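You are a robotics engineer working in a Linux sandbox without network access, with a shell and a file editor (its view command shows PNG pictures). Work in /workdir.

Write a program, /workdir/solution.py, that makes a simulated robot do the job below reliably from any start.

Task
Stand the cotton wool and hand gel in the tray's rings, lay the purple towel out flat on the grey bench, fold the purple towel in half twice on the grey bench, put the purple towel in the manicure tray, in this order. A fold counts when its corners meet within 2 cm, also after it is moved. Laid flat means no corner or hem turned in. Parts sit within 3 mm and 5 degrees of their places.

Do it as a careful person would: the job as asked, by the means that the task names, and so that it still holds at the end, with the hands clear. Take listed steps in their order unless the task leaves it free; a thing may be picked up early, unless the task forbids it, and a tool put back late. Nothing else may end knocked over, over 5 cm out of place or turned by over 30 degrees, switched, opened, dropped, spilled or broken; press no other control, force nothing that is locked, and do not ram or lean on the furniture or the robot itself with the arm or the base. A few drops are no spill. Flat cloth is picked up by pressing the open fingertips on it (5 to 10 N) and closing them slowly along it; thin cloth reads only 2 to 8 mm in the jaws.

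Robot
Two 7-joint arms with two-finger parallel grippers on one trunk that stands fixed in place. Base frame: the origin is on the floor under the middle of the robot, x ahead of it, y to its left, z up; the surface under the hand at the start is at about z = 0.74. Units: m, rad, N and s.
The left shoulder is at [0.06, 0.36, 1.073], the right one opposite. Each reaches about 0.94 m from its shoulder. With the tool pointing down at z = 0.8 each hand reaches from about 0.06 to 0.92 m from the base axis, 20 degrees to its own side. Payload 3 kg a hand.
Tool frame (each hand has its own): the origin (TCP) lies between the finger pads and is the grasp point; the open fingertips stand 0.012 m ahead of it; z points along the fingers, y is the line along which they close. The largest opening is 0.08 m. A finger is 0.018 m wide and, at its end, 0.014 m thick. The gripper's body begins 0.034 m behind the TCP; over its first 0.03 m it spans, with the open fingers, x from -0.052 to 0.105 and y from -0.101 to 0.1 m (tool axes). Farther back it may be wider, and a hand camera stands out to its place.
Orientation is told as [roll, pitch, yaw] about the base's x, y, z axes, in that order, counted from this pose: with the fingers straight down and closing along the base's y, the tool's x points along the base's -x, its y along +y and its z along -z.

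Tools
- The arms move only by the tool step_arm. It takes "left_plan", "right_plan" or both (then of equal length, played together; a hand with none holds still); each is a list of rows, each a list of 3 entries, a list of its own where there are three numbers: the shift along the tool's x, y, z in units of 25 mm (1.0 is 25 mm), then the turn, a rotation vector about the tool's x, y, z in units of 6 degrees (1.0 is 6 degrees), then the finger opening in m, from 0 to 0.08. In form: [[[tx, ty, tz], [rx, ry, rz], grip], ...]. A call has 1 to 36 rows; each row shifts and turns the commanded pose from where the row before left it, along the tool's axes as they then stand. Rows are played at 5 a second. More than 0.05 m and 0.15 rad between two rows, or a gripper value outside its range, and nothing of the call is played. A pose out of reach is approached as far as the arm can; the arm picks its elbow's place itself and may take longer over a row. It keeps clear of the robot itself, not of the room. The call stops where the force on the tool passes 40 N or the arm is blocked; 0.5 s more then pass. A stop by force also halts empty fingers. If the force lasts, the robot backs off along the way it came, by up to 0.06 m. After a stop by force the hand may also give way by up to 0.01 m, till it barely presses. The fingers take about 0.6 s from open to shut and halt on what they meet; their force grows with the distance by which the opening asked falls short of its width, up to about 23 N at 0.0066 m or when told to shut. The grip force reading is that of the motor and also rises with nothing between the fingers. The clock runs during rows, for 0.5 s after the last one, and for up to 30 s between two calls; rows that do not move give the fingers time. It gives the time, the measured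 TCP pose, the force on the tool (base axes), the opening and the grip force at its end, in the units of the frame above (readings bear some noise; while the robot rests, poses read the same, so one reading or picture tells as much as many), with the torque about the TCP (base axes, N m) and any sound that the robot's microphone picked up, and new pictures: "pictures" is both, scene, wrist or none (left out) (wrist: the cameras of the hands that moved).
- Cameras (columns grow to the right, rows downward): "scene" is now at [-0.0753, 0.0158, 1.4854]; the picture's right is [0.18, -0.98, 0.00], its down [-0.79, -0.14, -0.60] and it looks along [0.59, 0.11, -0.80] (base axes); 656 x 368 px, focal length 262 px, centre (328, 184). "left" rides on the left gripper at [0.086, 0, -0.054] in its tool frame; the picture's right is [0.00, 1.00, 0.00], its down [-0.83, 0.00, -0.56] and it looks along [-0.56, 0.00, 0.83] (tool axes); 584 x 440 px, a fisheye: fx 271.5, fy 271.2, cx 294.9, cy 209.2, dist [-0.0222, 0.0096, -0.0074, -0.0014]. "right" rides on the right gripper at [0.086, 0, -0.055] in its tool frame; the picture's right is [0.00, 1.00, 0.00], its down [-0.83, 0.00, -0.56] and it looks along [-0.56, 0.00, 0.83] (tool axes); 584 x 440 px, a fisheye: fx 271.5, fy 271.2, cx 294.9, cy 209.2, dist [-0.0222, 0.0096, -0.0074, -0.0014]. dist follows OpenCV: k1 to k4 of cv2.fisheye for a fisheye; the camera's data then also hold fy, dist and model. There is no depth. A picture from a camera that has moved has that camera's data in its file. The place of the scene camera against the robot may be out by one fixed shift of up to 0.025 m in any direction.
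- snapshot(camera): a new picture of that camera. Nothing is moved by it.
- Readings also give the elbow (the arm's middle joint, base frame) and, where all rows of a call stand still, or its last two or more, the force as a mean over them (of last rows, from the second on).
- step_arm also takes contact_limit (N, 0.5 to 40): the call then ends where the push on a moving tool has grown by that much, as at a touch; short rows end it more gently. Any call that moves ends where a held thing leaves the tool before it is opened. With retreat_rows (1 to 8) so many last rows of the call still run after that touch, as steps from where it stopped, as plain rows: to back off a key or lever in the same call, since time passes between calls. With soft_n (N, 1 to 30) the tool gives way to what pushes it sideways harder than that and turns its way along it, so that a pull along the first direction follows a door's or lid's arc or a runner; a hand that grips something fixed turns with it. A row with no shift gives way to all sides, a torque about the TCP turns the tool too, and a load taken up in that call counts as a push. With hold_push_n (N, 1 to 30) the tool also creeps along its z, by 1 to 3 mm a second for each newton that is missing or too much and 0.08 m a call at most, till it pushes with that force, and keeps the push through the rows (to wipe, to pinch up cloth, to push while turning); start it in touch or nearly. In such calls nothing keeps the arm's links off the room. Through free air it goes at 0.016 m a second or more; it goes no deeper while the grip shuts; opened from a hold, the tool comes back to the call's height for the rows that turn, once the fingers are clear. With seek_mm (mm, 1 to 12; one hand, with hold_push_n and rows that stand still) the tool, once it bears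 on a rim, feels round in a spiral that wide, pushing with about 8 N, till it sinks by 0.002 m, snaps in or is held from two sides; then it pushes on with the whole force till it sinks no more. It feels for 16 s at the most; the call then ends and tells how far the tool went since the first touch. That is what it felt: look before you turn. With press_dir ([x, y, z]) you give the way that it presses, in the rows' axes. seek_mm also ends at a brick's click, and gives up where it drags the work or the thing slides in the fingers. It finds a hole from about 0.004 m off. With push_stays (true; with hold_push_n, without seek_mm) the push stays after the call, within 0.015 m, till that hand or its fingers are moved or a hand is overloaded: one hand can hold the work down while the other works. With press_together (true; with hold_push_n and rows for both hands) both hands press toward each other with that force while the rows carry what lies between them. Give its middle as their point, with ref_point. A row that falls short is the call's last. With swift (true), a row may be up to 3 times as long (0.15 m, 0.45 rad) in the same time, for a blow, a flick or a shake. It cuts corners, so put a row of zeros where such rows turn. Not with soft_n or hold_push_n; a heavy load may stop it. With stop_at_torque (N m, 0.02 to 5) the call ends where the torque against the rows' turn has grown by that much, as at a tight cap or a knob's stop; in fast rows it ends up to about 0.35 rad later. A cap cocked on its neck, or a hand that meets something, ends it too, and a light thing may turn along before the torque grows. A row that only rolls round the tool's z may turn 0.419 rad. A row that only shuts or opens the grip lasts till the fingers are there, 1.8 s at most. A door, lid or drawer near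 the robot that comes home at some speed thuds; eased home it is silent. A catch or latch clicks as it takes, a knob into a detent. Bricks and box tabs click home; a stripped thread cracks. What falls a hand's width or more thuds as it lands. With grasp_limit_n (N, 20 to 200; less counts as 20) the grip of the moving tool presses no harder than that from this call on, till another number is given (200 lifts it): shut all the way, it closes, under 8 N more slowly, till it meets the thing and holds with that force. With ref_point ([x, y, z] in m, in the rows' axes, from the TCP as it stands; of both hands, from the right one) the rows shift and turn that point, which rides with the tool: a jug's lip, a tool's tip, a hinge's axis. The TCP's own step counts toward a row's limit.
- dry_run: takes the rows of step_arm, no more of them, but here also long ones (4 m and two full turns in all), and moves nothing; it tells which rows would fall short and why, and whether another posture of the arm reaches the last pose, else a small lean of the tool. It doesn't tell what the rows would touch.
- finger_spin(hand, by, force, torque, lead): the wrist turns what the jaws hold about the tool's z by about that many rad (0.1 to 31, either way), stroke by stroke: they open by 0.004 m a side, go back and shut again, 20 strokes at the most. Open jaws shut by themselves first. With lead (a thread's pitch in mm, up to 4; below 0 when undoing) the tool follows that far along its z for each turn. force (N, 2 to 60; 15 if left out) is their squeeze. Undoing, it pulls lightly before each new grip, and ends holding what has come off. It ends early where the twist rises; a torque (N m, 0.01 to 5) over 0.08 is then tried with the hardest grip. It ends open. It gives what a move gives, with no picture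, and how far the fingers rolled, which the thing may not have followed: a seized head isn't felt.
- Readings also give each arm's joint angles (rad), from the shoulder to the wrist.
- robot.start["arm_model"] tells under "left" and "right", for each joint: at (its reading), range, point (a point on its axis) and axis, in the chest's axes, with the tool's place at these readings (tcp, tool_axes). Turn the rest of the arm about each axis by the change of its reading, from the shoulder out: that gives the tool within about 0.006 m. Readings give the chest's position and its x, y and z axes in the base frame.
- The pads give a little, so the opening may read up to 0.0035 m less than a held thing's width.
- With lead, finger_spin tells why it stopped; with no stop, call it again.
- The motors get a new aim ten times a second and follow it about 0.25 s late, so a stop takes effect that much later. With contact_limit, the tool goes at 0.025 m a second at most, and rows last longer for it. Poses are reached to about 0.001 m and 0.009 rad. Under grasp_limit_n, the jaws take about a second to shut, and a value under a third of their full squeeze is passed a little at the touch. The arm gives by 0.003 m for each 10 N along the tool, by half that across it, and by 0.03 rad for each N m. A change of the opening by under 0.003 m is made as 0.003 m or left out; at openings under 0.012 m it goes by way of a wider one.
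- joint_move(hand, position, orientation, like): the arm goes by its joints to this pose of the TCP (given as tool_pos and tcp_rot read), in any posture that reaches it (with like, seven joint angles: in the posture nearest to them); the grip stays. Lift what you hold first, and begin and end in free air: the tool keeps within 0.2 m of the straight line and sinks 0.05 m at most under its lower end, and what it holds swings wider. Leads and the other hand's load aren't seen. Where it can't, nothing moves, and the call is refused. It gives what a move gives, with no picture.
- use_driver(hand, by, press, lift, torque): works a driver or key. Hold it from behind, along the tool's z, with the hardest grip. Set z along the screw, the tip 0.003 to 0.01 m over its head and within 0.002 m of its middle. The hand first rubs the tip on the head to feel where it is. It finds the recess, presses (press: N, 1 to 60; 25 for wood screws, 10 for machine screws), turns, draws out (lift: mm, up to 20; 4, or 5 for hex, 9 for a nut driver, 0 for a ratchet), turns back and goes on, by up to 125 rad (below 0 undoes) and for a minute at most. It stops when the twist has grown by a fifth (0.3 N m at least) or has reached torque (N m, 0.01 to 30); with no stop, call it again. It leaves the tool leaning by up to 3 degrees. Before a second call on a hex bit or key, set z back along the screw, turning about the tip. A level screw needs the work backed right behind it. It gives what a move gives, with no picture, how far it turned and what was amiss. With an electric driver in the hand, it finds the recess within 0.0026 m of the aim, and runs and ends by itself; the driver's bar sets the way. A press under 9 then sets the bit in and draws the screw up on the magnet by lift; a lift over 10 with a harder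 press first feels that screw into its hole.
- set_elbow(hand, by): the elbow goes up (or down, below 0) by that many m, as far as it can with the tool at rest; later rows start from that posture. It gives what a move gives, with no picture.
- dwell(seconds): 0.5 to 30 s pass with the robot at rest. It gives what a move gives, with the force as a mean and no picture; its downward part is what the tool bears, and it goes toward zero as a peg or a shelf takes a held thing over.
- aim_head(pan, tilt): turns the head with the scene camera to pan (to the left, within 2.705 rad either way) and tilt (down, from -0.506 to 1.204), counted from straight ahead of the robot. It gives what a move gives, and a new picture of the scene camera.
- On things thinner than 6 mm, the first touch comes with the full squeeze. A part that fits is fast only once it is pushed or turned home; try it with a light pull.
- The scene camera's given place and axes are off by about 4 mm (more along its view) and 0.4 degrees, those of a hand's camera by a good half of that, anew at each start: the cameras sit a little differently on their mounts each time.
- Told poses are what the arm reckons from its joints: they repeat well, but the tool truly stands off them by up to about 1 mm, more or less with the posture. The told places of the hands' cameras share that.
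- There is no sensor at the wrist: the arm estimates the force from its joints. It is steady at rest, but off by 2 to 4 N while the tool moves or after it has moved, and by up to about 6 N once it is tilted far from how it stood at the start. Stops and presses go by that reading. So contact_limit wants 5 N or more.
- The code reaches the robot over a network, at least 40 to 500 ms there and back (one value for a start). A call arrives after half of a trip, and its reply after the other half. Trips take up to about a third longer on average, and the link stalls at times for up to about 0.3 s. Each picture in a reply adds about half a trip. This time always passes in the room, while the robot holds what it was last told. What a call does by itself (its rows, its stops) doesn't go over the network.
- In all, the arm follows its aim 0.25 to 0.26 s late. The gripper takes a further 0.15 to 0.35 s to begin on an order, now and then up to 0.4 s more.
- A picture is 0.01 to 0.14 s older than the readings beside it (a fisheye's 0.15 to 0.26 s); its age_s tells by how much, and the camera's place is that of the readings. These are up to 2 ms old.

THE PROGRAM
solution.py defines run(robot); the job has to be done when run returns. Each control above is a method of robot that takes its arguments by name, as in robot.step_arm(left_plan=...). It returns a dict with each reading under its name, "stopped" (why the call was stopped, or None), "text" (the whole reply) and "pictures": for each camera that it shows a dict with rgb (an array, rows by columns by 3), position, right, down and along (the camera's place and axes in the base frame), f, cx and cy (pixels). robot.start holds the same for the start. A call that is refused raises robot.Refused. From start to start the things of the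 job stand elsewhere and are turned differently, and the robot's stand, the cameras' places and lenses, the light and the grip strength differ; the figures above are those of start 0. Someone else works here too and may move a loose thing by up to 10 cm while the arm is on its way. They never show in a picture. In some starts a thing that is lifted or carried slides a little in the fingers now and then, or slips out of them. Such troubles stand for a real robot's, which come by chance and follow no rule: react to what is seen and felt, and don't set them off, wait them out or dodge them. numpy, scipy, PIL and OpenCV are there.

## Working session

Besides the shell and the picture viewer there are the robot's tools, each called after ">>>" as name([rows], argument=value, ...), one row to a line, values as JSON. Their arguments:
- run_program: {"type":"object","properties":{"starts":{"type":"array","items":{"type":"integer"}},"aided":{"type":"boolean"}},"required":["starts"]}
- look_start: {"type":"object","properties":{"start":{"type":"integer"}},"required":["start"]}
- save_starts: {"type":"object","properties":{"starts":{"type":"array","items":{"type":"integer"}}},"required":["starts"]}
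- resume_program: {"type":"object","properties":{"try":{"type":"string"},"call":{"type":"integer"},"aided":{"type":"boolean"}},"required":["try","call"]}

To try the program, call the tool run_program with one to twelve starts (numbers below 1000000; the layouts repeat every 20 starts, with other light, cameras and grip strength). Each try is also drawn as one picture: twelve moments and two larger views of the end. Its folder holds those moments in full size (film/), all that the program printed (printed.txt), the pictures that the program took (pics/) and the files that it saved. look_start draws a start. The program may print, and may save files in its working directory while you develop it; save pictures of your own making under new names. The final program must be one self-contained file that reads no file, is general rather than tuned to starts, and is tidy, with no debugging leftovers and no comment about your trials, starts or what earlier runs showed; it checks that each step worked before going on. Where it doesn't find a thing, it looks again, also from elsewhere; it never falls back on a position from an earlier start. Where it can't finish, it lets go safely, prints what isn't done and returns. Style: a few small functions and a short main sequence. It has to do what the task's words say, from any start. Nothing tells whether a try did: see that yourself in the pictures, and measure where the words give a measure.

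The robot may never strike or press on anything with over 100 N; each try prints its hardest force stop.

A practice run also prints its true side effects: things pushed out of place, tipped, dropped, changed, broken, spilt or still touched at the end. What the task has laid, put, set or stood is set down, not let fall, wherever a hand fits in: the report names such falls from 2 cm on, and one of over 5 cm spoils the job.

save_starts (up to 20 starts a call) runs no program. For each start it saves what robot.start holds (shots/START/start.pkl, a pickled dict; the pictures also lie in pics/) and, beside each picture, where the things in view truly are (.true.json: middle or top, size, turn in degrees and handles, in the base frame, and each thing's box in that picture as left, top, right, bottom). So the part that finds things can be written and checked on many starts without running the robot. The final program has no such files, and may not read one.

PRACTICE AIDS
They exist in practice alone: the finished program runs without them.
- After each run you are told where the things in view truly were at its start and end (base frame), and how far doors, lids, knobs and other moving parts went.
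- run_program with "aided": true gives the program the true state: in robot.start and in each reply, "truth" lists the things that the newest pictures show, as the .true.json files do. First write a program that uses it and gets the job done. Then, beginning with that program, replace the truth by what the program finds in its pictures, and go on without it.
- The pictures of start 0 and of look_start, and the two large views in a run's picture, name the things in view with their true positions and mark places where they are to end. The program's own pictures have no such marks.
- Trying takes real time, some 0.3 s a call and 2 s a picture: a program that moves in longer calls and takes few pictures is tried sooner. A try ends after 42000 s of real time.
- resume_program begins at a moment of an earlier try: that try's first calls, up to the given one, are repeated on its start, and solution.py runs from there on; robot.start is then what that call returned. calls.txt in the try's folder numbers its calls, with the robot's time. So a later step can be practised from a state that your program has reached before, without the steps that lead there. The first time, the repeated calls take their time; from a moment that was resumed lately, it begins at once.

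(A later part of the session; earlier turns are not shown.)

```bash
cd /workdir; cat dev/p3_see.py dev/p4_stand.py
```

```text
# ---------------------------------------------------------------- pictures

# A colour is told by r = log(red / green) and b = log(blue / green), counted from the bench's grey, and by the green.
# Its patches are tidied in steps: a size over 0 closes gaps of that width, one under 0 removes what is thinner.
Colour = namedtuple("Colour", "test tidying")
COLOURS = {
    "pink": Colour(lambda r, b, green: (r + b > 0.1) & (r > 0.04) & (b < 0.16), [-0.015]),
    "gold": Colour(lambda r, b, green: (r - b > 0.09) & (b < 0), [-0.01]),
    "thin gold": Colour(lambda r, b, green: (r - b > 0.09) & (b < 0), [-0.0015]),
    "shiny gold": Colour(lambda r, b, green: (r - b > 0.09) & (b < 0) | (green > 178) & ((r < 0.06) | (b < 0.02)), [-0.01]),
    "blue": Colour(lambda r, b, green: (r < -0.15) & (b > 0.03), [-0.002, 0.03]),
    "purple": Colour(lambda r, b, green: (b > 0.23) & (r > 0.04), [-0.003, 0.003]),
    "vivid": Colour(lambda r, b, green: np.hypot(r, b) > 0.3, [-0.008]),
}


def project(cam, points):
    x, y, z = ((points - np.array(cam["position"])) @ cam[axis] for axis in ("right", "down", "along"))
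    off = np.hypot(x, y) + 1e-9
    angle = np.minimum(np.arctan2(off, z), 1.5)
    bent = angle * np.polyval([*cam["dist"][::-1], 1], angle ** 2) if "dist" in cam else np.tan(angle)
    return cam["cx"] + cam["f"] * x * bent / off, cam["cy"] + cam.get("fy", cam["f"]) * y * bent / off


def tints(rgb):
    light = np.log(cv2.GaussianBlur(rgb.astype(np.float32), (0, 0), 0.8) + 5)
    return light[..., ::2] - light[..., 1:2]


def commonest_tint(cam):
    tint = tints(cam["rgb"])[cam["rgb"][..., 1] > 60]
    counts, reds, blues = np.histogram2d(*tint.T, bins=80, range=[(-0.4, 0.4)] * 2)
    i, j = np.unravel_index(cv2.GaussianBlur(counts, (0, 0), 1.5).argmax(), counts.shape)
    return np.float32([reds[i], blues[j]]) + 0.005


def mount_error(cam, p, R):
    """How far a hand's camera sits from its told place, in tool axes, judged by the open hand's black pads."""
    pads = p + np.array([PAD, PAD * [1, -1, 1]]) @ R.T
    light, seen = cv2.GaussianBlur(cam["rgb"][..., 1], (0, 0), 1), []
    for u, v in np.int32(project(cam, pads)).T:
        window = light[v - 50:v + 50, u - 45:u + 45]
        dark = np.uint8(window <= np.sqrt(np.percentile(window, 8) * np.median(window)))
        _, _, stats, middles = cv2.connectedComponentsWithStats(cv2.morphologyEx(dark, cv2.MORPH_OPEN, np.ones((5, 5))))
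        seen.append(middles[1 + stats[1:, cv2.CC_STAT_AREA].argmax()] + [u - 45, v - 50])
    fit = least_squares(lambda shift: np.ravel(np.transpose(project(cam, pads - R @ shift)) - seen), np.zeros(3))
    return fit.x if np.abs(fit.fun).max() < 2.5 and np.abs(fit.x).max() < 0.01 else np.zeros(3)


def shows(cam, colour, points):
    """Whether the picture has that colour at each of a grid of points."""
    u, v = np.float32(project(cam, points))
    tint = cv2.remap(tints(cam["rgb"]) - cam["grey"], u, v, cv2.INTER_LINEAR)
    rgb = cv2.remap(cam["rgb"], u, v, cv2.INTER_LINEAR)
    return COLOURS[colour].test(tint[..., 0], tint[..., 1], rgb[..., 1]) & (rgb.max(-1) > 20)


def area(outline):
    return cv2.contourArea(np.float32(outline), oriented=True)


def patches(cam, colour, centre, z, half=0.4, step=0.001):
    """The anticlockwise outlines of a colour's patches as they fall on the plane at height z, largest first."""
    line = np.arange(-half, half, step)
    grid = np.stack(np.broadcast_arrays(centre[0] + line, centre[1] + line[:, None], z), -1)
    mask = np.uint8(shows(cam, colour, grid))
    for size in COLOURS[colour].tidying:
        disc = cv2.getStructuringElement(cv2.MORPH_ELLIPSE, (round(abs(size) / step) | 1,) * 2)
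        mask = cv2.morphologyEx(mask, cv2.MORPH_CLOSE if size > 0 else cv2.MORPH_OPEN, disc)
    edges = cv2.findContours(mask, cv2.RETR_CCOMP, cv2.CHAIN_APPROX_NONE)[0]
    outlines = [centre[:2] + line[edge[::-1, 0]] for edge in edges]
    return sorted((outline for outline in outlines if area(outline) > 1e-4), key=area, reverse=True)


def box(outline, way=X):
    """The least rectangle round an outline: its middle, its axis nearest to way, and its size along and across."""
    angle = np.radians(cv2.minAreaRect(np.float32(outline))[2])
    along = max((toward(angle + k * np.pi / 2) for k in range(4)), key=lambda axis: axis @ way)
    frame = np.array([along, left_of(along)])
    low, high = (outline @ frame.T).min(0), (outline @ frame.T).max(0)
    return (low + high) / 2 @ frame, along, high - low


def fit_band(cam, band, foot):
    """The foot of the upright band that is seen close to the given one, or None."""
    eye, ways, z = np.array(cam["position"]), toward(np.arange(32) * np.pi / 16), foot[2] + band.high

    def misfit(foot, outline):
        ends = foot + np.outer([band.low, band.high], UP)
        scale = (eye[2] - z) / (eye[2] - ends[:, 2:])
        return ((eye + (ends - eye) * scale)[:, :2] @ ways + band.radius * scale).max(0) - (outline @ ways).max(0)

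    for outline in patches(cam, band.colour, foot, z, 0.08, 0.0004):
        fit = least_squares(misfit, foot, args=[outline], x_scale=0.01, loss="soft_l1", f_scale=0.0005)
        if np.abs(fit.fun).mean() < 0.0016 and np.abs(fit.x - foot).max() < 0.025:
            return fit.x
    return None


Corner = namedtuple("Corner", "index tip back fore angle blunt")


def evenly(outline):
    """The outline, smoothed, with a point at every millimetre."""
    loop = gaussian_filter1d(outline, 1.2, axis=0, mode="wrap")
    loop = np.vstack([loop, loop[:1]])
    run = np.r_[0, np.cumsum(np.linalg.norm(np.diff(loop, axis=0), axis=1))]
    return np.stack([np.interp(np.arange(0, run[-1], 0.001), run, column) for column in loop.T], -1)


def line_through(points):
    middle = points.mean(0)
    way = np.linalg.svd(points - middle, full_matrices=False)[2][0]
    return middle, way * np.sign(way @ (points[-1] - points[0]))


def meeting(line, other):
    (p, u), (q, v) = line, other
    return p + u * ((q - p) @ left_of(v)) / (u @ left_of(v))


def corners_of(outline):
    """The corners of an even, anticlockwise outline, with the ways in which its two edges leave each."""
    before, after = outline - np.roll(outline, 15, 0), np.roll(outline, -15, 0) - outline
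    turn = (heading(after.T) - heading(before.T) + np.pi) % (2 * np.pi) - np.pi
    found = []
    for i in np.flatnonzero((turn > 0.7) & (turn == maximum_filter1d(turn, 31, mode="wrap"))):
        back, fore = (line_through(outline[(i + sign * np.arange(5, 32)) % len(outline)]) for sign in (-1, 1))
        tip = meeting(back, fore)
        blunt = np.linalg.norm(outline - tip, axis=1).min()
        found.append(Corner(i, tip, back[1], fore[1], np.arccos(back[1] @ fore[1]), blunt))
    return found


def rectangle(outline):
    """Where the outline's four sides meet: near left, near right, far right, far left."""
    middle, along, size = box(outline)
    sides = []
    for k in range(4):
        out = toward(heading(along) + (k + 1) * np.pi / 2)
        reach, span = (outline - middle) @ out, (outline - middle) @ left_of(out)
        sides.append(line_through(outline[(reach > reach.max() - 0.03) & (np.abs(span) < span.max() - 0.025)]))
    return np.array([meeting(sides[k], sides[(k + 1) % 4]) for k in range(4)])


class Tray(namedtuple("Tray", "middle way")):
    """The tray's middle, and the way from its rings to its well."""

    def place(self, offset):
        return self.middle + np.asarray(offset) @ [self.way, left_of(self.way)]

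    def covers(self, p, margin):
        return np.all(np.abs([self.way, left_of(self.way)] @ (p - self.middle)) < TRAY_SIZE / 2 + margin)


def tray_in(cam):
    ring_side = np.stack(np.mgrid[-0.135:-0.065:0.002, -0.1:0.1:0.002], -1)
    for outline in patches(cam, "pink", cam["position"], TRAY_RIM):
        middle, way, size = box(outline)
        if np.abs(np.sort(size) - TRAY_SIZE).max() < 0.015:
            way = way if size[0] < size[1] else left_of(way)
            return max((Tray(middle, way), Tray(middle, -way)),
                       key=lambda tray: shows(cam, "gold", np.insert(tray.place(ring_side), 2, TRAY_RIM, -1)).sum())
    return None


# ---------------------------------------------------------------- finding things

VANTAGES = np.array([(0.0, 0.0), (-0.12, 0.08), (0.15, 0.08), (0.0, -0.2)])


def rough_place(arms, hand, colour):
    """Where the head's camera showed a large patch of that colour, or else the place under the hand."""
    cam = arms.robot.start["pictures"]["scene"]
    seen = patches(dict(cam, grey=commonest_tint(cam)), colour, 0.55 * X, TRAY_RIM, 0.7, 0.003)
    seen = [outline for outline in seen if area(outline) > 0.015 and np.ptp(outline, axis=0).max() < 0.5]
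    return box(seen[0])[0] if seen else arms.pos(hand)[:2]


def thing_in(cam, thing, near):
    """The rough place of the small patch of the thing's colour that is closest to near."""
    seen = patches(cam, thing.colour, near, BENCH + (thing.band.low + thing.band.high) / 2)
    places = [outline.mean(0) for outline in seen if area(outline) > 0.7 * thing.band.radius ** 2
              and np.ptp(outline, axis=0).max() < 0.1 and outline[:, 0].min() > BENCH_FRONT]
    return min(places, key=lambda place: distance(place, near), default=None)


def survey(arms, near, things=()):
    """Finds the tray, and the rough places of the things, from one vantage after another."""
    tray, places = None, dict.fromkeys(things)
    for offset in VANTAGES:
        cam = arms.look("left", at(near + offset + [0.02, 0.08], BENCH + 0.4))
        tray = tray or tray_in(cam)
        near = tray.middle if tray else near
        places = {thing: thing_in(cam, thing, near) if place is None else place for thing, place in places.items()}
        if tray and all(place is not None for place in places.values()):
            return tray, places
    raise Setback("the tray, the cotton wool or the hand gel is not to be seen")


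def measure(arms, band, foot):
    """The exact foot of a ring or an upright thing, from straight above; None if there is none such."""
    return fit_band(arms.look("left", foot + (band.high + 0.17) * UP, pitch=0.2), band, foot)


# ---------------------------------------------------------------- standing things in their rings

def holding_axes(places, other):
    """Axes at which the hand's body keeps off the other thing at all these places, with as little turn as may be."""
    def merit(yaw):
        x, y = axes(yaw)[:2, :2].T @ (other - np.array(places)).T
        return min(np.max([-0.052 - x, x - 0.105, np.abs(y) - 0.1], axis=0).min(), 0.025) - 0.002 * abs(yaw)

    closest = min(places, key=lambda p: distance(p, SHOULDER["left"]))
    return reachable("left", at(closest, 0.825), axes(max(np.radians(np.arange(-200, 50, 10)), key=merit)))[1]


def route(start, end, other):
    """Short stages from start to end that pass the other thing at a distance."""
    marks, side = [start, end], left_of(unit(end - start))
    if abs((other - start) @ side) < 0.08 and (other - start) @ (other - end) < 0:
        roomy = [p for p in (other + 0.09 * side, other - 0.09 * side) if distance(p, SHOULDER["left"]) > 0.33]
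        marks.insert(1, min(roomy or [other + 0.09 * X], key=lambda p: distance(p, start) + distance(p, end)))
    return [start] + [p for a, b in zip(marks, marks[1:])
                      for p in np.linspace(a, b, int(distance(a, b) / 0.04) + 2)[1:]]


def colour_edge(arms, thing):
    """How far down the held thing's front the colour first changes: it tells a slide in the fingers."""
    drop, angle = np.mgrid[0.004:0.045:0.0005, -0.7:0.7:0.1]
    front = [thing.band.radius * np.cos(angle), thing.band.radius * np.sin(angle), thing.hold - thing.height + drop]
    points = arms.pos("left") + np.stack(front, -1) @ axes(split_yaw("left", arms.rot("left"))[0]).T
    coloured = shows(arms.picture("left"), thing.colour, points).mean(1) > 0.5
    return drop[np.argmax(coloured != coloured[0]), 0]


def take(arms, thing, foot, R, settled):
    """Grips the thing, after a last look at it unless it has twice been found in the same place."""
    arms.travel({"left": (foot + (thing.height + 0.045) * UP, R, OPEN)}, rest=2, pictures="wrist")
    seen = fit_band(arms.picture("left"), thing.band, foot)
    if (not settled if seen is None else distance(seen, foot) > 0.007):
        raise Setback(f"the {thing.name} has been moved")
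    arms.move({"left": [(foot + thing.hold * UP, R)]}, speed=0.08, contact_limit=10)
    if arms.pos("left")[2] > foot[2] + thing.hold + 0.008:
        raise Setback(f"the fingers don't get round the {thing.name}")
    arms.move({"left": [(None, None, SHUT)]}, rest=4, pictures="wrist")
    if abs(arms.opening("left") - 2 * thing.band.radius) > 0.005:
        raise Setback(f"the {thing.name} is not in the fingers")


def carry(arms, thing, stages, tray):
    """Carries the thing just over the rim, watching it at each stage. Gives the tool's height over its foot."""
    R, width, edge, hold = arms.rot("left"), arms.opening("left"), colour_edge(arms, thing), thing.hold
    for i, stage in enumerate(stages):
        arms.move({"left": [(at(stage, TRAY_RIM + 0.007 + hold), R)]}, speed=0.12, rest=1, pictures="wrist")
        slid = colour_edge(arms, thing) - edge
        hold = thing.hold + slid
        if abs(arms.opening("left") - width) > 0.003 or not -0.003 < slid < 0.012:
            back = list(takewhile(lambda p: tray.covers(p, 0.035), stages[i:0:-1]))
            if back and arms.opening("left") > 0.01:
                back.append(stages[i - len(back)])
                arms.move({"left": [(at(p, arms.pos("left")[2] + 0.024), R) for p in back]}, speed=0.12, ease=2)
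            raise Setback(f"the {thing.name} slipped")
    return hold


def seat(arms, ring, hold):
    """Lowers the held thing into the ring under it, feeling for the hole if it meets the ring's edge."""
    arms.move({"left": [(at(ring, TRAY_FLOOR + hold - 0.001),)]}, speed=0.025, contact_limit=7)
    if arms.pos("left")[2] - hold > TRAY_FLOOR + 0.005:
        arms.now = arms.robot.step_arm(left_plan=[[[0, 0, 0], [0, 0, 0], SHUT]] * 3, hold_push_n=8, seek_mm=4)
    if arms.pos("left")[2] - hold > TRAY_FLOOR + 0.01:
        raise Setback("the ring's hole was not found")
    arms.move({"left": [(None, None, min(OPEN, arms.opening("left") + 0.025))]}, rest=3)


def stand(arms, thing, other, tray):
    """Stands the thing in its ring. Gives the tray as it stands once the thing has been seen in there."""
    why, before = f"the {thing.name} is not in its ring", np.zeros(2)
    for _ in range(8):
        try:
            tray, places = survey(arms, tray.middle, (thing, other))
            ring = at(tray.place(thing.ring_place), TRAY_FLOOR)
            if distance(places[thing], ring) > 0.04:
                ring = measure(arms, thing.ring, ring)
            foot = measure(arms, thing.band, at(places[thing], BENCH))
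            if foot is None or ring is None:
                raise Setback(f"the {thing.name} is not to be found upright, or its ring not at all")
            if distance(foot, ring) < 0.011 and foot[2] < TRAY_FLOOR + 0.007:
                return tray
            floor = TRAY_FLOOR if tray.covers(foot[:2], 0) else BENCH
            foot = at(foot, floor if foot[2] < floor + 0.007 else foot[2])
            settled, before = distance(foot, before) < 0.003, foot
            take(arms, thing, foot, holding_axes([foot[:2], ring[:2]], places[other]), settled)
            seat(arms, ring, carry(arms, thing, route(foot[:2], ring[:2], places[other]), tray))
        except Setback as setback:
            why = setback
            let_go(arms)
    raise Setback(why)


def let_go(arms):
    """Sets down whatever is held, well in from the bench's edge, opens the fingers and lifts the hands clear."""
    def attempt(places, **options):
        with suppress(Setback):
            if places:
                arms.move({hand: [reachable(hand, p, arms.rot(hand))] for hand, p in places.items()}, **options)

    holding = [hand for hand in HANDS if arms.grip[hand] == SHUT and arms.opening(hand) > 0.0012]
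    attempt({hand: np.array([0.65, arms.pos(hand)[1], CLEAR]) for hand in holding if arms.pos(hand)[2] > 0.95})
    attempt({hand: at(arms.pos(hand), BENCH + 0.03) for hand in holding}, contact_limit=7)
    arms.move({hand: [(None, None, OPEN)] for hand in HANDS}, rest=3)
    attempt({hand: at(arms.pos(hand), CLEAR + 0.02) for hand in HANDS if arms.pos(hand)[2] < CLEAR}, speed=0.1)
```

```bash
cd /workdir; cat dev/p5_towel.py dev/p6_main.py; cat dev/wrap.py dev/mk.sh
```

```text
# ---------------------------------------------------------------- the towel

PINCH_HEIGHT = BENCH + FINGERTIP + 0.0025
MARGIN, PZ = 0.032, 0.761
ARC = np.radians([20, 50, 90, 125, 150, 168])


def towel_in(cam, near, z):
    seen = patches(cam, "purple", near, z)
    if not seen or area(seen[0]) < 0.008:
        raise Setback("the towel is not to be seen")
    return evenly(seen[0])


def look_at_towel(arms, near, z=BENCH + 0.005):
    """The towel's outline, from over its middle."""
    for offset in VANTAGES:
        hand = nearer_hand(near)
        cam = arms.look(hand, at(near + offset, BENCH + 0.31), np.sign(MID_YAW[hand]) * np.pi / 2)
        with suppress(Setback):
            outline = towel_in(cam, near, z)
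            near = box(outline)[0]
            if distance(near, cam["position"]) < 0.08:
                return outline
    raise Setback("the towel is not to be seen")


def look_at_stack(arms, near, way):
    """The folded towel's crease end, the way from there to its corners, and its size."""
    cam = arms.look("left", at(near - 0.15 * way, BENCH + 0.225), heading(way), 0.0)
    middle, way, size = box(towel_in(cam, near, BENCH + 0.013), way)
    return middle - way * size[0] / 2, way, size


def free_lane(arms, tray, near):
    """The y at which to lay the towel out: between the tray and what stands to the towel's right."""
    cam = arms.look("right", at(near, BENCH + 0.38))
    left = tray.middle[1] - np.abs(tray.way[::-1]) @ TRAY_SIZE / 2
    others = [outline[:, 1].max() for outline in patches(cam, "vivid", near, BENCH, 0.45)
              if outline[:, 1].max() < near[1] - 0.1 and 0.3 < outline[:, 0].mean() < 0.85]
    return (left + max([left - 0.5, *others])) / 2 + 0.03


def pinch(arms, grips, z=PINCH_HEIGHT, span=0.04, depth=0.03, sweep=True):
    """Pinches up a pleat with each hand, given the cloth's edge, the way in from it and the tool's axes.

    With sweep, the inner finger stays at depth while the outer one comes in over the edge. Gives the thinnest hold.
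    """
    def pose(hand, opening, rise=0.0):
        edge, inward, R = grips[hand]
        return at(edge + inward * (depth - (opening if sweep else span) / 2), z + rise), R, opening * (opening > 0.0141)

    arms.move({hand: [(*reachable(hand, *pose(hand, span, 0.06)[:2]), span), pose(hand, span, 0.02)] for hand in grips})
    arms.move({hand: [pose(hand, span)] for hand in grips}, speed=0.05)
    openings = np.linspace(span, 0.005 if sweep else 0.014, 6)
    rows = [(opening, 0) for opening in openings[1:]] + [(openings[-1], 0)] * 2
    arms.play({hand: [pose(hand, *row) for row in rows] for hand in grips})
    arms.play({hand: [pose(hand, openings[-1], rise) for rise in (0.0015, 0.003, 0.003)] for hand in grips})
    return min(map(arms.opening, grips))


def expect_cloth(arms, hands, least=0.0012):
    if min(map(arms.opening, hands)) < least:
        raise Setback("the towel is not in the fingers")


def hem_corners(outline, favour):
    """The two corners, left one first, that look most like the ends of a short hem; at best one on the favoured side."""
    def doubt(pair):
        run = (pair[1].index - pair[0].index) % len(outline) * 0.001
        return abs(run - TOWEL_WIDTH) / 0.015 + sum(
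            max(0, np.degrees(c.angle) - 88) / 4 + max(0, c.blunt - 0.003) / 0.001 - c.tip @ favour / 0.2 for c in pair)

    pairs = [pair for pair in permutations(corners_of(outline), 2) if abs(pair[0].tip[1] - pair[1].tip[1]) > 0.15]
    if not pairs:
        raise Setback("no hem of the towel is to be seen")
    first, second = min(pairs, key=doubt)
    ends = [(first.tip, first.fore, first.back), (second.tip, second.back, second.fore)]
    return sorted(ends, key=lambda end: -end[0][1])


def lay_flat(arms, corners, lane):
    """Lifts the towel by two corners till it hangs free, and lays it down taut, away from the robot."""
    grips = {}
    for hand, (tip, hem, side) in zip(HANDS, corners):
        inward = left_of(hem) * np.sign(left_of(hem) @ side)
        grips[hand] = tip + 0.016 * hem, inward, jaws_along(inward, MID_YAW[hand])
    arms.travel({hand: reachable(hand, at(tip, CLEAR), R) for hand, (tip, _, R) in grips.items()})
    pinch(arms, grips)
    expect_cloth(arms, HANDS)

    def together(way, half=0.119, **options):
        arms.move({hand: [reachable(hand, np.array([x, lane + y, z]), jaws_along(X, MID_YAW[hand]), X, 0.26)
                          for x, z in way] for hand, y in zip(HANDS, (half, -half))}, **options)

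    together([(0.44, 0.88), (0.38, 1.05), (0.27, 1.18)], 0.113, speed=0.17, ease=5, rest=5)
    together([(0.29, 1.16), (0.35, 1.125), (0.43, 1.08), (0.52, 1.0), (0.61, 0.88), (0.675, 0.79), (0.70, 0.77),
              (0.725, 0.765)], 0.117, speed=0.15, ease=3)
    arms.move({hand: [(None, None, 0.035)] for hand in HANDS})
    together([(0.76, 0.766), (0.775, 0.79), (0.72, 0.88)], speed=0.1)


def arc(start, end, z, squash):
    """Points on a flattened half circle from start over to end, so that the cloth stays slack."""
    middle, half = (start + end) / 2, (end - start) / 2
    return [at(middle - half * k * np.cos(a), z + np.linalg.norm(half) * k * np.sin(a)) for a, k in zip(ARC, squash)]


def fold_lengthwise(arms, outline):
    """Takes the two right corners over to the left ones, the left hand near and the right hand far."""
    near_left, near_right, far_right, far_left = rectangle(outline)
    along = unit(far_left + far_right - near_left - near_right)
    over, depth = left_of(along), 0.042
    grips = {"left": (near_right + 0.018 * along, over, jaws_along(over, 0)),
             "right": (far_right - 0.018 * along, over, jaws_along(over, np.pi))}
    ends = {"left": near_left + 0.028 * along - 0.049 * over, "right": far_left - 0.013 * along - 0.04 * over}
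    arms.move({"left": [([0.38, near_right[1] + 0.3, 0.9], axes(-0.5)), (at(grips["left"][0] + 0.05 * over, CLEAR), grips["left"][2])],
               "right": [(at(grips["right"][0], 0.9), axes(2.4)), (at(grips["right"][0] + 0.02 * over, CLEAR), grips["right"][2])]})
    pinch(arms, grips, span=depth + 0.01, depth=depth)
    expect_cloth(arms, HANDS)

    def pose(hand, p, grip=None):
        return *reachable(hand, p, grips[hand][2], along, 0.24), grip

    arms.move({hand: [pose(hand, p) for p in arc(grips[hand][0] + depth * over, end, 0.76, (0.97, 0.92, 0.9, 0.94, 0.98, 1))]
               + [pose(hand, at(end, 0.767))] for hand, end in ends.items()}, speed=0.12, ease=2)
    arms.play({hand: [pose(hand, at(end + over * (opening - 0.004) / 2, 0.767), opening)
                      for opening in (0.016, 0.028, 0.04, 0.05, 0.05, 0.05)] for hand, end in ends.items()})
    brush = [(0.023, 0.773, 0.05), (0.068, 0.773, 0.03), (0.072, 0.8, 0.03), (0.02, 0.88, 0.03)]
    arms.move({hand: [pose(hand, at(end + s * over, z), grip) for s, z, grip in brush] for hand, end in ends.items()}, speed=0.08)


def fold_across(arms, outline):
    """Takes the strip's near end over to its far end."""
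    _, near_crease, far_crease, far = rectangle(outline)
    along, depth, span, lean = unit(far_crease - near_crease), 0.04, 0.048, 0.1
    line = near_crease + 0.092 * left_of(along)
    ahead, aside = ((outline - line) @ way for way in (along, left_of(along)))
    start = line + (ahead[np.abs(aside) < 0.01].min() + depth) * along
    end = line + ((far - line) @ along - 0.044) * along
    hand = nearer_hand(end)
    R = jaws_along(along, MID_YAW[hand])
    S = leaned(R, along, lean)

    def closing(opening):
        p = at(start, BENCH + 0.0065) - at(along * np.cos(lean), np.sin(lean)) * opening / 2 - FINGERTIP * S[:, 2]
        return p, S, opening * (opening > 0.0125)

    arms.travel({hand: (closing(span)[0] + 0.025 * UP, S, span)})
    arms.move({hand: [closing(span)]}, speed=0.05)
    arms.play({hand: [closing(opening) for opening in [*np.linspace(span, 0.008, 8)[1:], 0.008, 0.008]]})
    expect_cloth(arms, [hand], 0.005)
    way = zip([*arc(start, end, 0.765, (0.95, 0.87, 0.88, 0.94, 0.98, 1)), at(end, 0.778)], (lean, 0.08, 0.04, 0, 0, 0, 0))
    arms.move({hand: [reachable(hand, p, leaned(R, along, tilt), X, 0.24) for p, tilt in way]}, speed=0.14, ease=2)
    arms.move({hand: [(at(end + 0.012 * along, 0.778), R, 0.04)]}, speed=0.02, rest=1)
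    brush = [(0.07, 0.778), (0.082, 0.803), (0.02, 0.9)]
    arms.move({hand: [reachable(hand, at(end + s * along, z), R, X) for s, z in brush]}, speed=0.08)


def slide_stack(arms, crease, way, goal, outward):
    """Presses on the folded towel and slides it, turning it first, till its crease end lies at goal."""
    def pose(crease, way, z=0.767):
        return reachable("left", at(crease + 0.05 * way, z), axes(heading(way)), way, 0.26)

    arms.travel({"left": (*pose(crease, way, 0.81), OPEN)})
    arms.move({"left": [pose(crease, way)]}, speed=0.06)
    if way @ outward < 0.8:
        arms.move({"left": [pose(crease, outward)]}, speed=0.1, ease=3)
        way = outward
    out = outward * max(0.0, (goal - crease) @ outward)
    arms.move({"left": [pose(crease + 0.8 * out, unit(way + outward)), pose(0.7 * (crease + out) + 0.3 * goal, outward),
                        pose(goal, outward)]}, speed=0.1, ease=2)
    arms.move({"left": [pose(goal, outward, 0.82)]}, speed=0.1)


def draw_in(arms, crease, way, tray, outward):
    """Pinches all layers near the crease end and draws the folded towel over the rim, into the well."""
    well, span = tray.place(WELL_PLACE), 0.06
    yaw = -np.pi / 2 - tray.way[0]
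    R = jaws_along(way, yaw)
    arms.travel({"left": reachable("left", at(crease + (MARGIN + span / 2) * way, CLEAR), R)})
    pinch(arms, {"left": (crease + (MARGIN + span / 2) * way, way, R)}, PZ, span, span / 2, sweep=False)
    expect_cloth(arms, ["left"], 0.015)

    def pose(s, z, grip=None):
        return *reachable("left", at(well + s * outward, z), jaws_along(outward, yaw), outward), grip

    start = (arms.pos("left")[:2] - well) @ outward
    way_in = [(start - 0.01, 0.795), (start - 0.035, 0.825), (0.1, 0.825), (0, 0.81), (-0.05, 0.79), (-0.07, 0.783), (-0.06, 0.776)]
    arms.move({"left": [pose(*mark) for mark in way_in]}, speed=0.07, ease=2)
    arms.play({"left": [pose(-0.052 - opening / 2, 0.776, opening) for opening in [*np.linspace(0.016, span, 7)[1:], span, span]]})
    arms.move({"left": [pose(-0.085, 0.81), pose(-0.05, 0.9)]}, speed=0.08)


def stow(arms, near, tray):
    """Slides the folded towel to the end of the tray's well and draws it in."""
    way = X
    for _ in range(6):
        tray = survey(arms, tray.middle)[0]
        outward = left_of(tray.way) * np.sign(left_of(tray.way) @ (X - Y))
        well = tray.place(WELL_PLACE)
        goal = well + (TRAY_SIZE[1] / 2 + 0.025) * outward
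        crease, way, size = look_at_stack(arms, near, way)
        if tray.covers(crease + way * size[0] / 2, 0):
            return crease, way, size
        if distance(crease, goal) > 0.02 or way @ outward < 0.99:
            slide_stack(arms, crease, way, goal, outward)
            crease, way, size = look_at_stack(arms, goal + 0.11 * outward, outward)
        near = crease + way * size[0] / 2
        if distance(crease, goal) < 0.02 and way @ outward > 0.99:
            try:
                draw_in(arms, crease, way, tray, outward)
                near = well
            except Setback:
                let_go(arms)
    raise Setback("the towel could not be drawn into the tray")


def lies_as(outline, length, width, slack):
    """Whether the outline is a rectangle of that size, with its length pointing away from the robot."""
    _, along, size = box(outline)
    if along @ X < 0.95 or np.abs(size - [length, width]).max() > slack:
        return False
    return all(np.linalg.norm(outline - corner, axis=1).min() < slack for corner in rectangle(outline))


# ---------------------------------------------------------------- the job

def fold_towel(arms, tray):
    """Does the step that the towel's shape calls for, till it lies folded twice. Gives its middle."""
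    near = rough_place(arms, "right", "purple")
    lane, stage = free_lane(arms, tray, near), 0
    shapes = [(TOWEL_LENGTH, TOWEL_WIDTH, 0.016), (TOWEL_LENGTH, TOWEL_WIDTH / 2, 0.03), (TOWEL_LENGTH / 2, TOWEL_WIDTH / 2, 0.04)]
    for attempt in range(10):
        try:
            outline = look_at_towel(arms, near, BENCH + 0.004 + 0.003 * max(0, stage - 1))
            while stage and not lies_as(outline, *shapes[stage - 1]):
                stage -= 1
            near = box(outline)[0]
            if stage == 0:
                lay_flat(arms, hem_corners(outline, X if attempt % 2 else -X), lane)
                near = np.array([0.54, lane])
            elif stage == 1:
                fold_lengthwise(arms, outline)
                near = near + TOWEL_WIDTH / 4 * Y
            elif stage == 2:
                fold_across(arms, outline)
                near = near + TOWEL_LENGTH / 4 * X
            else:
                return near
            stage += 1
        except Setback:
            let_go(arms)
    raise Setback("the towel did not come to lie as it should")


def run(robot):
    arms = Arms(robot)
    left = ["stand the cotton wool in its ring", "stand the hand gel in its ring", "lay out and fold the towel",
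            "put the towel in the tray"]
    try:
        tray = stand(arms, JAR, GEL, Tray(rough_place(arms, "left", "pink"), X))
        left.pop(0)
        tray = stand(arms, GEL, JAR, tray)
        left.pop(0)
        near = fold_towel(arms, tray)
        left.pop(0)
        stow(arms, near, tray)
    except (Setback, robot.Refused) as why:
        print(f"Not done: {'; '.join(left)} ({why})")
        with suppress(Setback, robot.Refused):
            let_go(arms)


# ======== practice only: logging wrapper ========
import pickle as _pk, sys as _sys, time as _time, traceback as _tb
_LOG = open("log.txt", "w"); _SHOTS = []; _S = {}
def _mm(v): return " ".join("%d" % round(x * 1000) for x in np.ravel(v))
def _log(*a): print(*a, file=_LOG); _LOG.flush()
def _true(name, key="centre"):
    for t in _S["now"].get("truth", []):
        if t["name"] == name and key in t: return t
def _chain():
    f, names = _sys._getframe(2), []
    while f:
        if f.f_code.co_name in _WATCH + ["look_at_towel", "free_lane", "survey", "measure"]: names.append(f.f_code.co_name)
        f = f.f_back
    return names[0] if names else "?"
class _Robot:
    def __init__(s, r): s.r, s.start, s.Refused, s.n = r, r.start, r.Refused, 0; _S["now"] = r.start
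    def __getattr__(s, name):
        def call(**kw):
            s.n += 1; now = _S["now"] = getattr(s.r, name)(**kw); _S["n"] = s.n; who = _chain()
            if now.get("stopped"): _log("  STOP", s.n, who, now["stopped"].split(";")[0].split("): ")[-1][:60])
            if "out of reach" in now["text"]: _log("  REACH", s.n, who, [l[:160] for l in now["text"].split("\n") if "out of reach" in l], now["left_joint angles"], now["right_joint angles"])
            if kw.get("pictures"):
                _SHOTS.append(("%d %s" % (s.n, who), now["pictures"], now.get("truth"), {k: v for k, v in now.items() if k.startswith(("left", "right"))}))
                _pk.dump(_SHOTS[-1], _S.setdefault("f", open("shots.pk", "wb")) if "f" not in _S else _S["f"]); _S["f"].flush()
            return now
        return call
def _towel():
    t = _true("purple towel")
    if not t: return "?"
    K = np.array(t["own_corners"]); D = np.linalg.norm(K[:, None, :2] - K[None, :, :2], axis=2)
    return "open %.2f top %d z %s d01 %d d23 %d d03 %d d12 %d MAX %d" % (t["lies_open"], t["top_z"] * 1000 - 740, _mm(K[:, 2] - 0.74), *(1000 * D[[0, 2, 0, 1], [1, 3, 3, 2]]), D.max() * 1000) + " | " + _mm(K[0, :2]) + " rel " + ", ".join(_mm(k[:2] - K[0, :2]) for k in K[1:])
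def _things():
    return " ".join("%s(%s t%s)" % (n[:3], _mm(t["centre"]), t["tilt"]) for n in ("cotton wool jar", "hand gel bottle", "manicure tray") for t in [_true(n)] if t)
def _note(name, args, out):
    A = args[0]
    if name in ("lay_flat", "fold_lengthwise", "fold_across", "slide_stack", "draw_in"): return _towel()
    if name == "pinch": return "o " + _mm([A.opening(h) * 10 for h in args[1]])
    if name == "expect_cloth": return None if len(args[1]) > 1 or args[2] > 0.01 else "o " + _mm([A.opening(h) * 10 for h in args[1]])
    if name == "look_at_stack": return "%s deg %.0f size %s" % (_mm(out[0]), np.degrees(heading(out[1])), _mm(out[2]))
    if name == "free_lane": return _mm(out) + " mounts " + " / ".join(_mm(m * 10) for m in A.mount.values())
    if name == "lies_as":
        t, k = _true("purple towel"), rectangle(args[0]); _, along, size = box(args[0])
        err = ", ".join(_mm(c - min(np.array(t["own_corners"])[:, :2], key=lambda q: distance(q, c))) for c in k) if t else ""
        return "%s size %s deg %.0f blunt %s err %s" % (out, _mm(size), np.degrees(heading(along)), _mm([np.linalg.norm(args[0] - c, axis=1).min() for c in k]), err)
    if name == "take": return "o %.1f yaw %.0f" % (A.opening("left") * 1000, np.degrees(split_yaw("left", A.rot("left"))[0]))
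    if name == "carry": return "n %d slid %s" % (len(args[2]), _mm(out - args[1].hold))
    if name == "seat": return "at " + _mm(A.pos("left") - args[1] - args[2] * UP)
    if name in ("stand", "let_go"): return _things()
    return ""
_WATCH = ["stand", "take", "carry", "seat", "let_go", "free_lane", "lay_flat", "fold_lengthwise", "fold_across", "slide_stack", "draw_in", "pinch", "expect_cloth", "look_at_stack", "lies_as"]
def _watch(name, f):
    def g(*args, **kw):
        try: out = f(*args, **kw)
        except Setback as e:
            _log(" ", _S.get("n"), name, "SETBACK", str(e)[:70]); raise
        note = _note(name, args, out)
        if note is not None: _log(_S.get("n"), "%ds" % _S["now"]["t"], name, note)
        return out
    return g
for _n in _WATCH: globals()[_n] = _watch(_n, globals()[_n])
_run = run
def run(robot):
    try: _run(_Robot(robot))
    except Exception: _log(_tb.format_exc())
    robot.aim_head(pan=2.7, tilt=-0.5)
    _log("END", "%ds" % _S["now"]["t"], _things(), _towel())
cd /workdir; cat dev/p1_geo.py dev/p2_arms.py dev/p3_see.py dev/p4_stand.py dev/p5_towel.py dev/p6_main.py > dev/clean.py
if [ "$1" = clean ]; then cp dev/clean.py solution.py; else cat dev/clean.py dev/wrap.py $1 > solution.py; fi; python3 -m py_compile solution.py && wc -l solution.py
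```

```bash
cd /workdir; cat dev/L.py; python3 dev/L.py 025 towel | cut -c1-200
```

```text
# compact log view: L.py run part(things|towel|all) [starts]
import sys,glob,re
run,part=sys.argv[1:3]
for d in sorted(glob.glob(f'/workdir/runs/{run}_*')):
    if sys.argv[3:] and d.split('start')[1] not in sys.argv[3:]: continue
    L=[l.strip() for l in open(d+'/log.txt')]; k=next((i for i,l in enumerate(L) if 'free_lane' in l),len(L))
    L={'things':L[:k],'towel':L[k:],'all':L}[part]; out=[]
    for l in L:
        if 'changed by as much' in l: l='touch'
        l=re.sub(r'^(\d+) \d+s ',r'\1 ',l)
        for a,b in (('fold_lengthwise','F1'),('fold_across','F2'),('lay_flat','FLAT'),('look_at_stack','stk'),('slide_stack','SLIDE'),('draw_in','DRAW'),('expect_cloth ',''),('lies_as ','as '),('SETBACK','SB'),('the cotton wool','jar'),('the hand gel','gel'),(' t0',''),('it sank and bears again, or is held from two sides','sank'),('True','T'),('False','F')): l=l.replace(a,b)
        l=re.sub(r' d01 \d+ d23 \d+ d03 \d+ d12 \d+','',l)
        if re.match(r'\d+ FLAT open',l): l=l.split(' MAX')[0]
        elif re.match(r'\d+ F1 open',l):
            r=[list(map(int,x.split())) for x in l.split('rel ')[1].split(',')]; l=l.split(' open')[0]+' '+re.search(r'top \d+',l).group()+' near %d %d far %d %d'%(*r[0],r[2][0]-r[1][0],r[2][1]-r[1][1])
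        else: l=re.sub(r'open [\d.]+ ','',re.sub(r'\| -?\d+ -?\d+ rel ','',l))
        if ' as ' in l and '-v' not in part and 'size 2' in l: l=l.split(' blunt')[0]
        if not out or out[-1]!=l: out.append(l[:170])
    print(d[-8:],' | '.join(out))
start160 38 free_lane -126 mounts -15 -1 4 / -25 10 50 | 44 pinch o 37 56 | 48 FLAT open 1.00 top 10 z 3 3 3 5 | 49 as T size 440 278 deg 4 blunt 6 2 3 1 err -6 0, 0 1, -2 -2, -6 0 | 54 pinch o 68 60 
start162 37 free_lane -223 mounts 22 13 7 / 41 1 -35 | 43 pinch o 35 46 | 47 FLAT open 1.00 top 13 z 5 4 3 5 | 48 as T size 438 279 deg -4 blunt 5 3 3 2 err -3 -3, 0 -3, -4 -5, -2 1 | 53 pinch o 58 43
start163 31 free_lane -58 mounts 59 2 -1 / -19 13 10 | 37 pinch o 41 34 | 41 FLAT open 1.00 top 13 z 3 7 8 8 | 42 as T size 439 279 deg -5 blunt 1 3 3 2 err -4 -10, 0 -1, 0 -6, 1 1 | 47 pinch o 56 56 
start164 30 free_lane -107 mounts 3 -8 20 / 28 -25 -17 | 36 pinch o 28 76 | 40 FLAT open 0.92 top 16 z 3 3 3 8 | 41 as F size 412 288 deg 1 blunt 4 1 1 2 err -27 -1, -33 -3, -5 0, -2 -1 | 46 pinch o 4
start165 
start166 32 free_lane -201 mounts 17 7 28 / 21 17 -6 | 38 pinch o 32 32 | 42 FLAT open 0.91 top 11 z 3 3 3 6 | 43 as F size 407 284 deg -1 blunt 1 6 2 3 err -29 -1, -37 -4, -5 0, -2 -1 | 48 pinch o 42
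start168 32 free_lane -121 mounts 12 9 -16 / -12 -16 42 | 38 pinch o 31 35 | 42 FLAT open 0.93 top 11 z 3 3 3 8 | 43 as F size 407 285 deg -1 blunt 1 2 1 2 err -31 0, -34 -5, -2 -4, -7 -5 | 48 pinch o
start169 30 free_lane -113 mounts 4 13 -22 / -7 15 4 | 36 pinch o 42 25 | 40 FLAT open 1.00 top 10 z 3 9 3 6 | 41 as T size 440 279 deg -5 blunt 3 3 6 1 err -4 -1, 1 -2, -5 -9, 1 -5 | 46 pinch o 42 42
start171 31 free_lane -113 mounts -15 6 -13 / 0 6 32 | 37 pinch o 30 38 | 41 FLAT open 1.00 top 12 z 3 3 3 6 | 42 as T size 440 277 deg 2 blunt 6 1 4 1 err -2 -1, 1 -1, 3 -5, -2 -1 | 47 pinch o 43 43 
start174 31 free_lane -4 mounts -6 3 14 / 16 14 26 | 37 pinch o 39 44 | 41 FLAT open 1.00 top 15 z 5 4 3 12 | 42 as T size 438 277 deg 1 blunt 6 2 1 2 err 0 -1, 3 -3, 5 -5, 5 -8 | 47 pinch o 44 44 | 5
start177 65 free_lane -156 mounts -17 6 41 / 14 -12 7 | 71 pinch o 41 43 | 75 FLAT open 1.00 top 12 z 3 4 3 3 | 76 as T size 439 278 deg 1 blunt 6 2 2 4 err -4 1, 1 -1, -2 -1, -2 1 | 81 pinch o 54 62 
start179 35 free_lane -119 mounts 40 7 -46 / -2 24 14 | 41 pinch o 27 40 | 45 FLAT open 0.94 top 22 z 3 3 3 15 | 46 as F size 422 293 deg 3 blunt 1 5 1 0 err -34 4, -24 -4, 0 -10, -4 -5 | 51 pinch o 4
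```

```bash
cd /workdir; python3 dev/L.py 025 things 165 | cut -c1-200; ls; ls runs 2>/dev/null | tail
```

```text
start165 6 take o 51.7 yaw -130 | STOP 12 carry the held thing left the tool | 12 carry SB stopped in row 7 (left hand): the held thing left the tool; the comman | 15 let_go cot(441 536 766 t90) han(4
__pycache__
dev
pics
runs
shots
solution.py
start0
025_start163
025_start164
025_start165
025_start166
025_start168
025_start169
025_start171
025_start174
025_start177
025_start179
```

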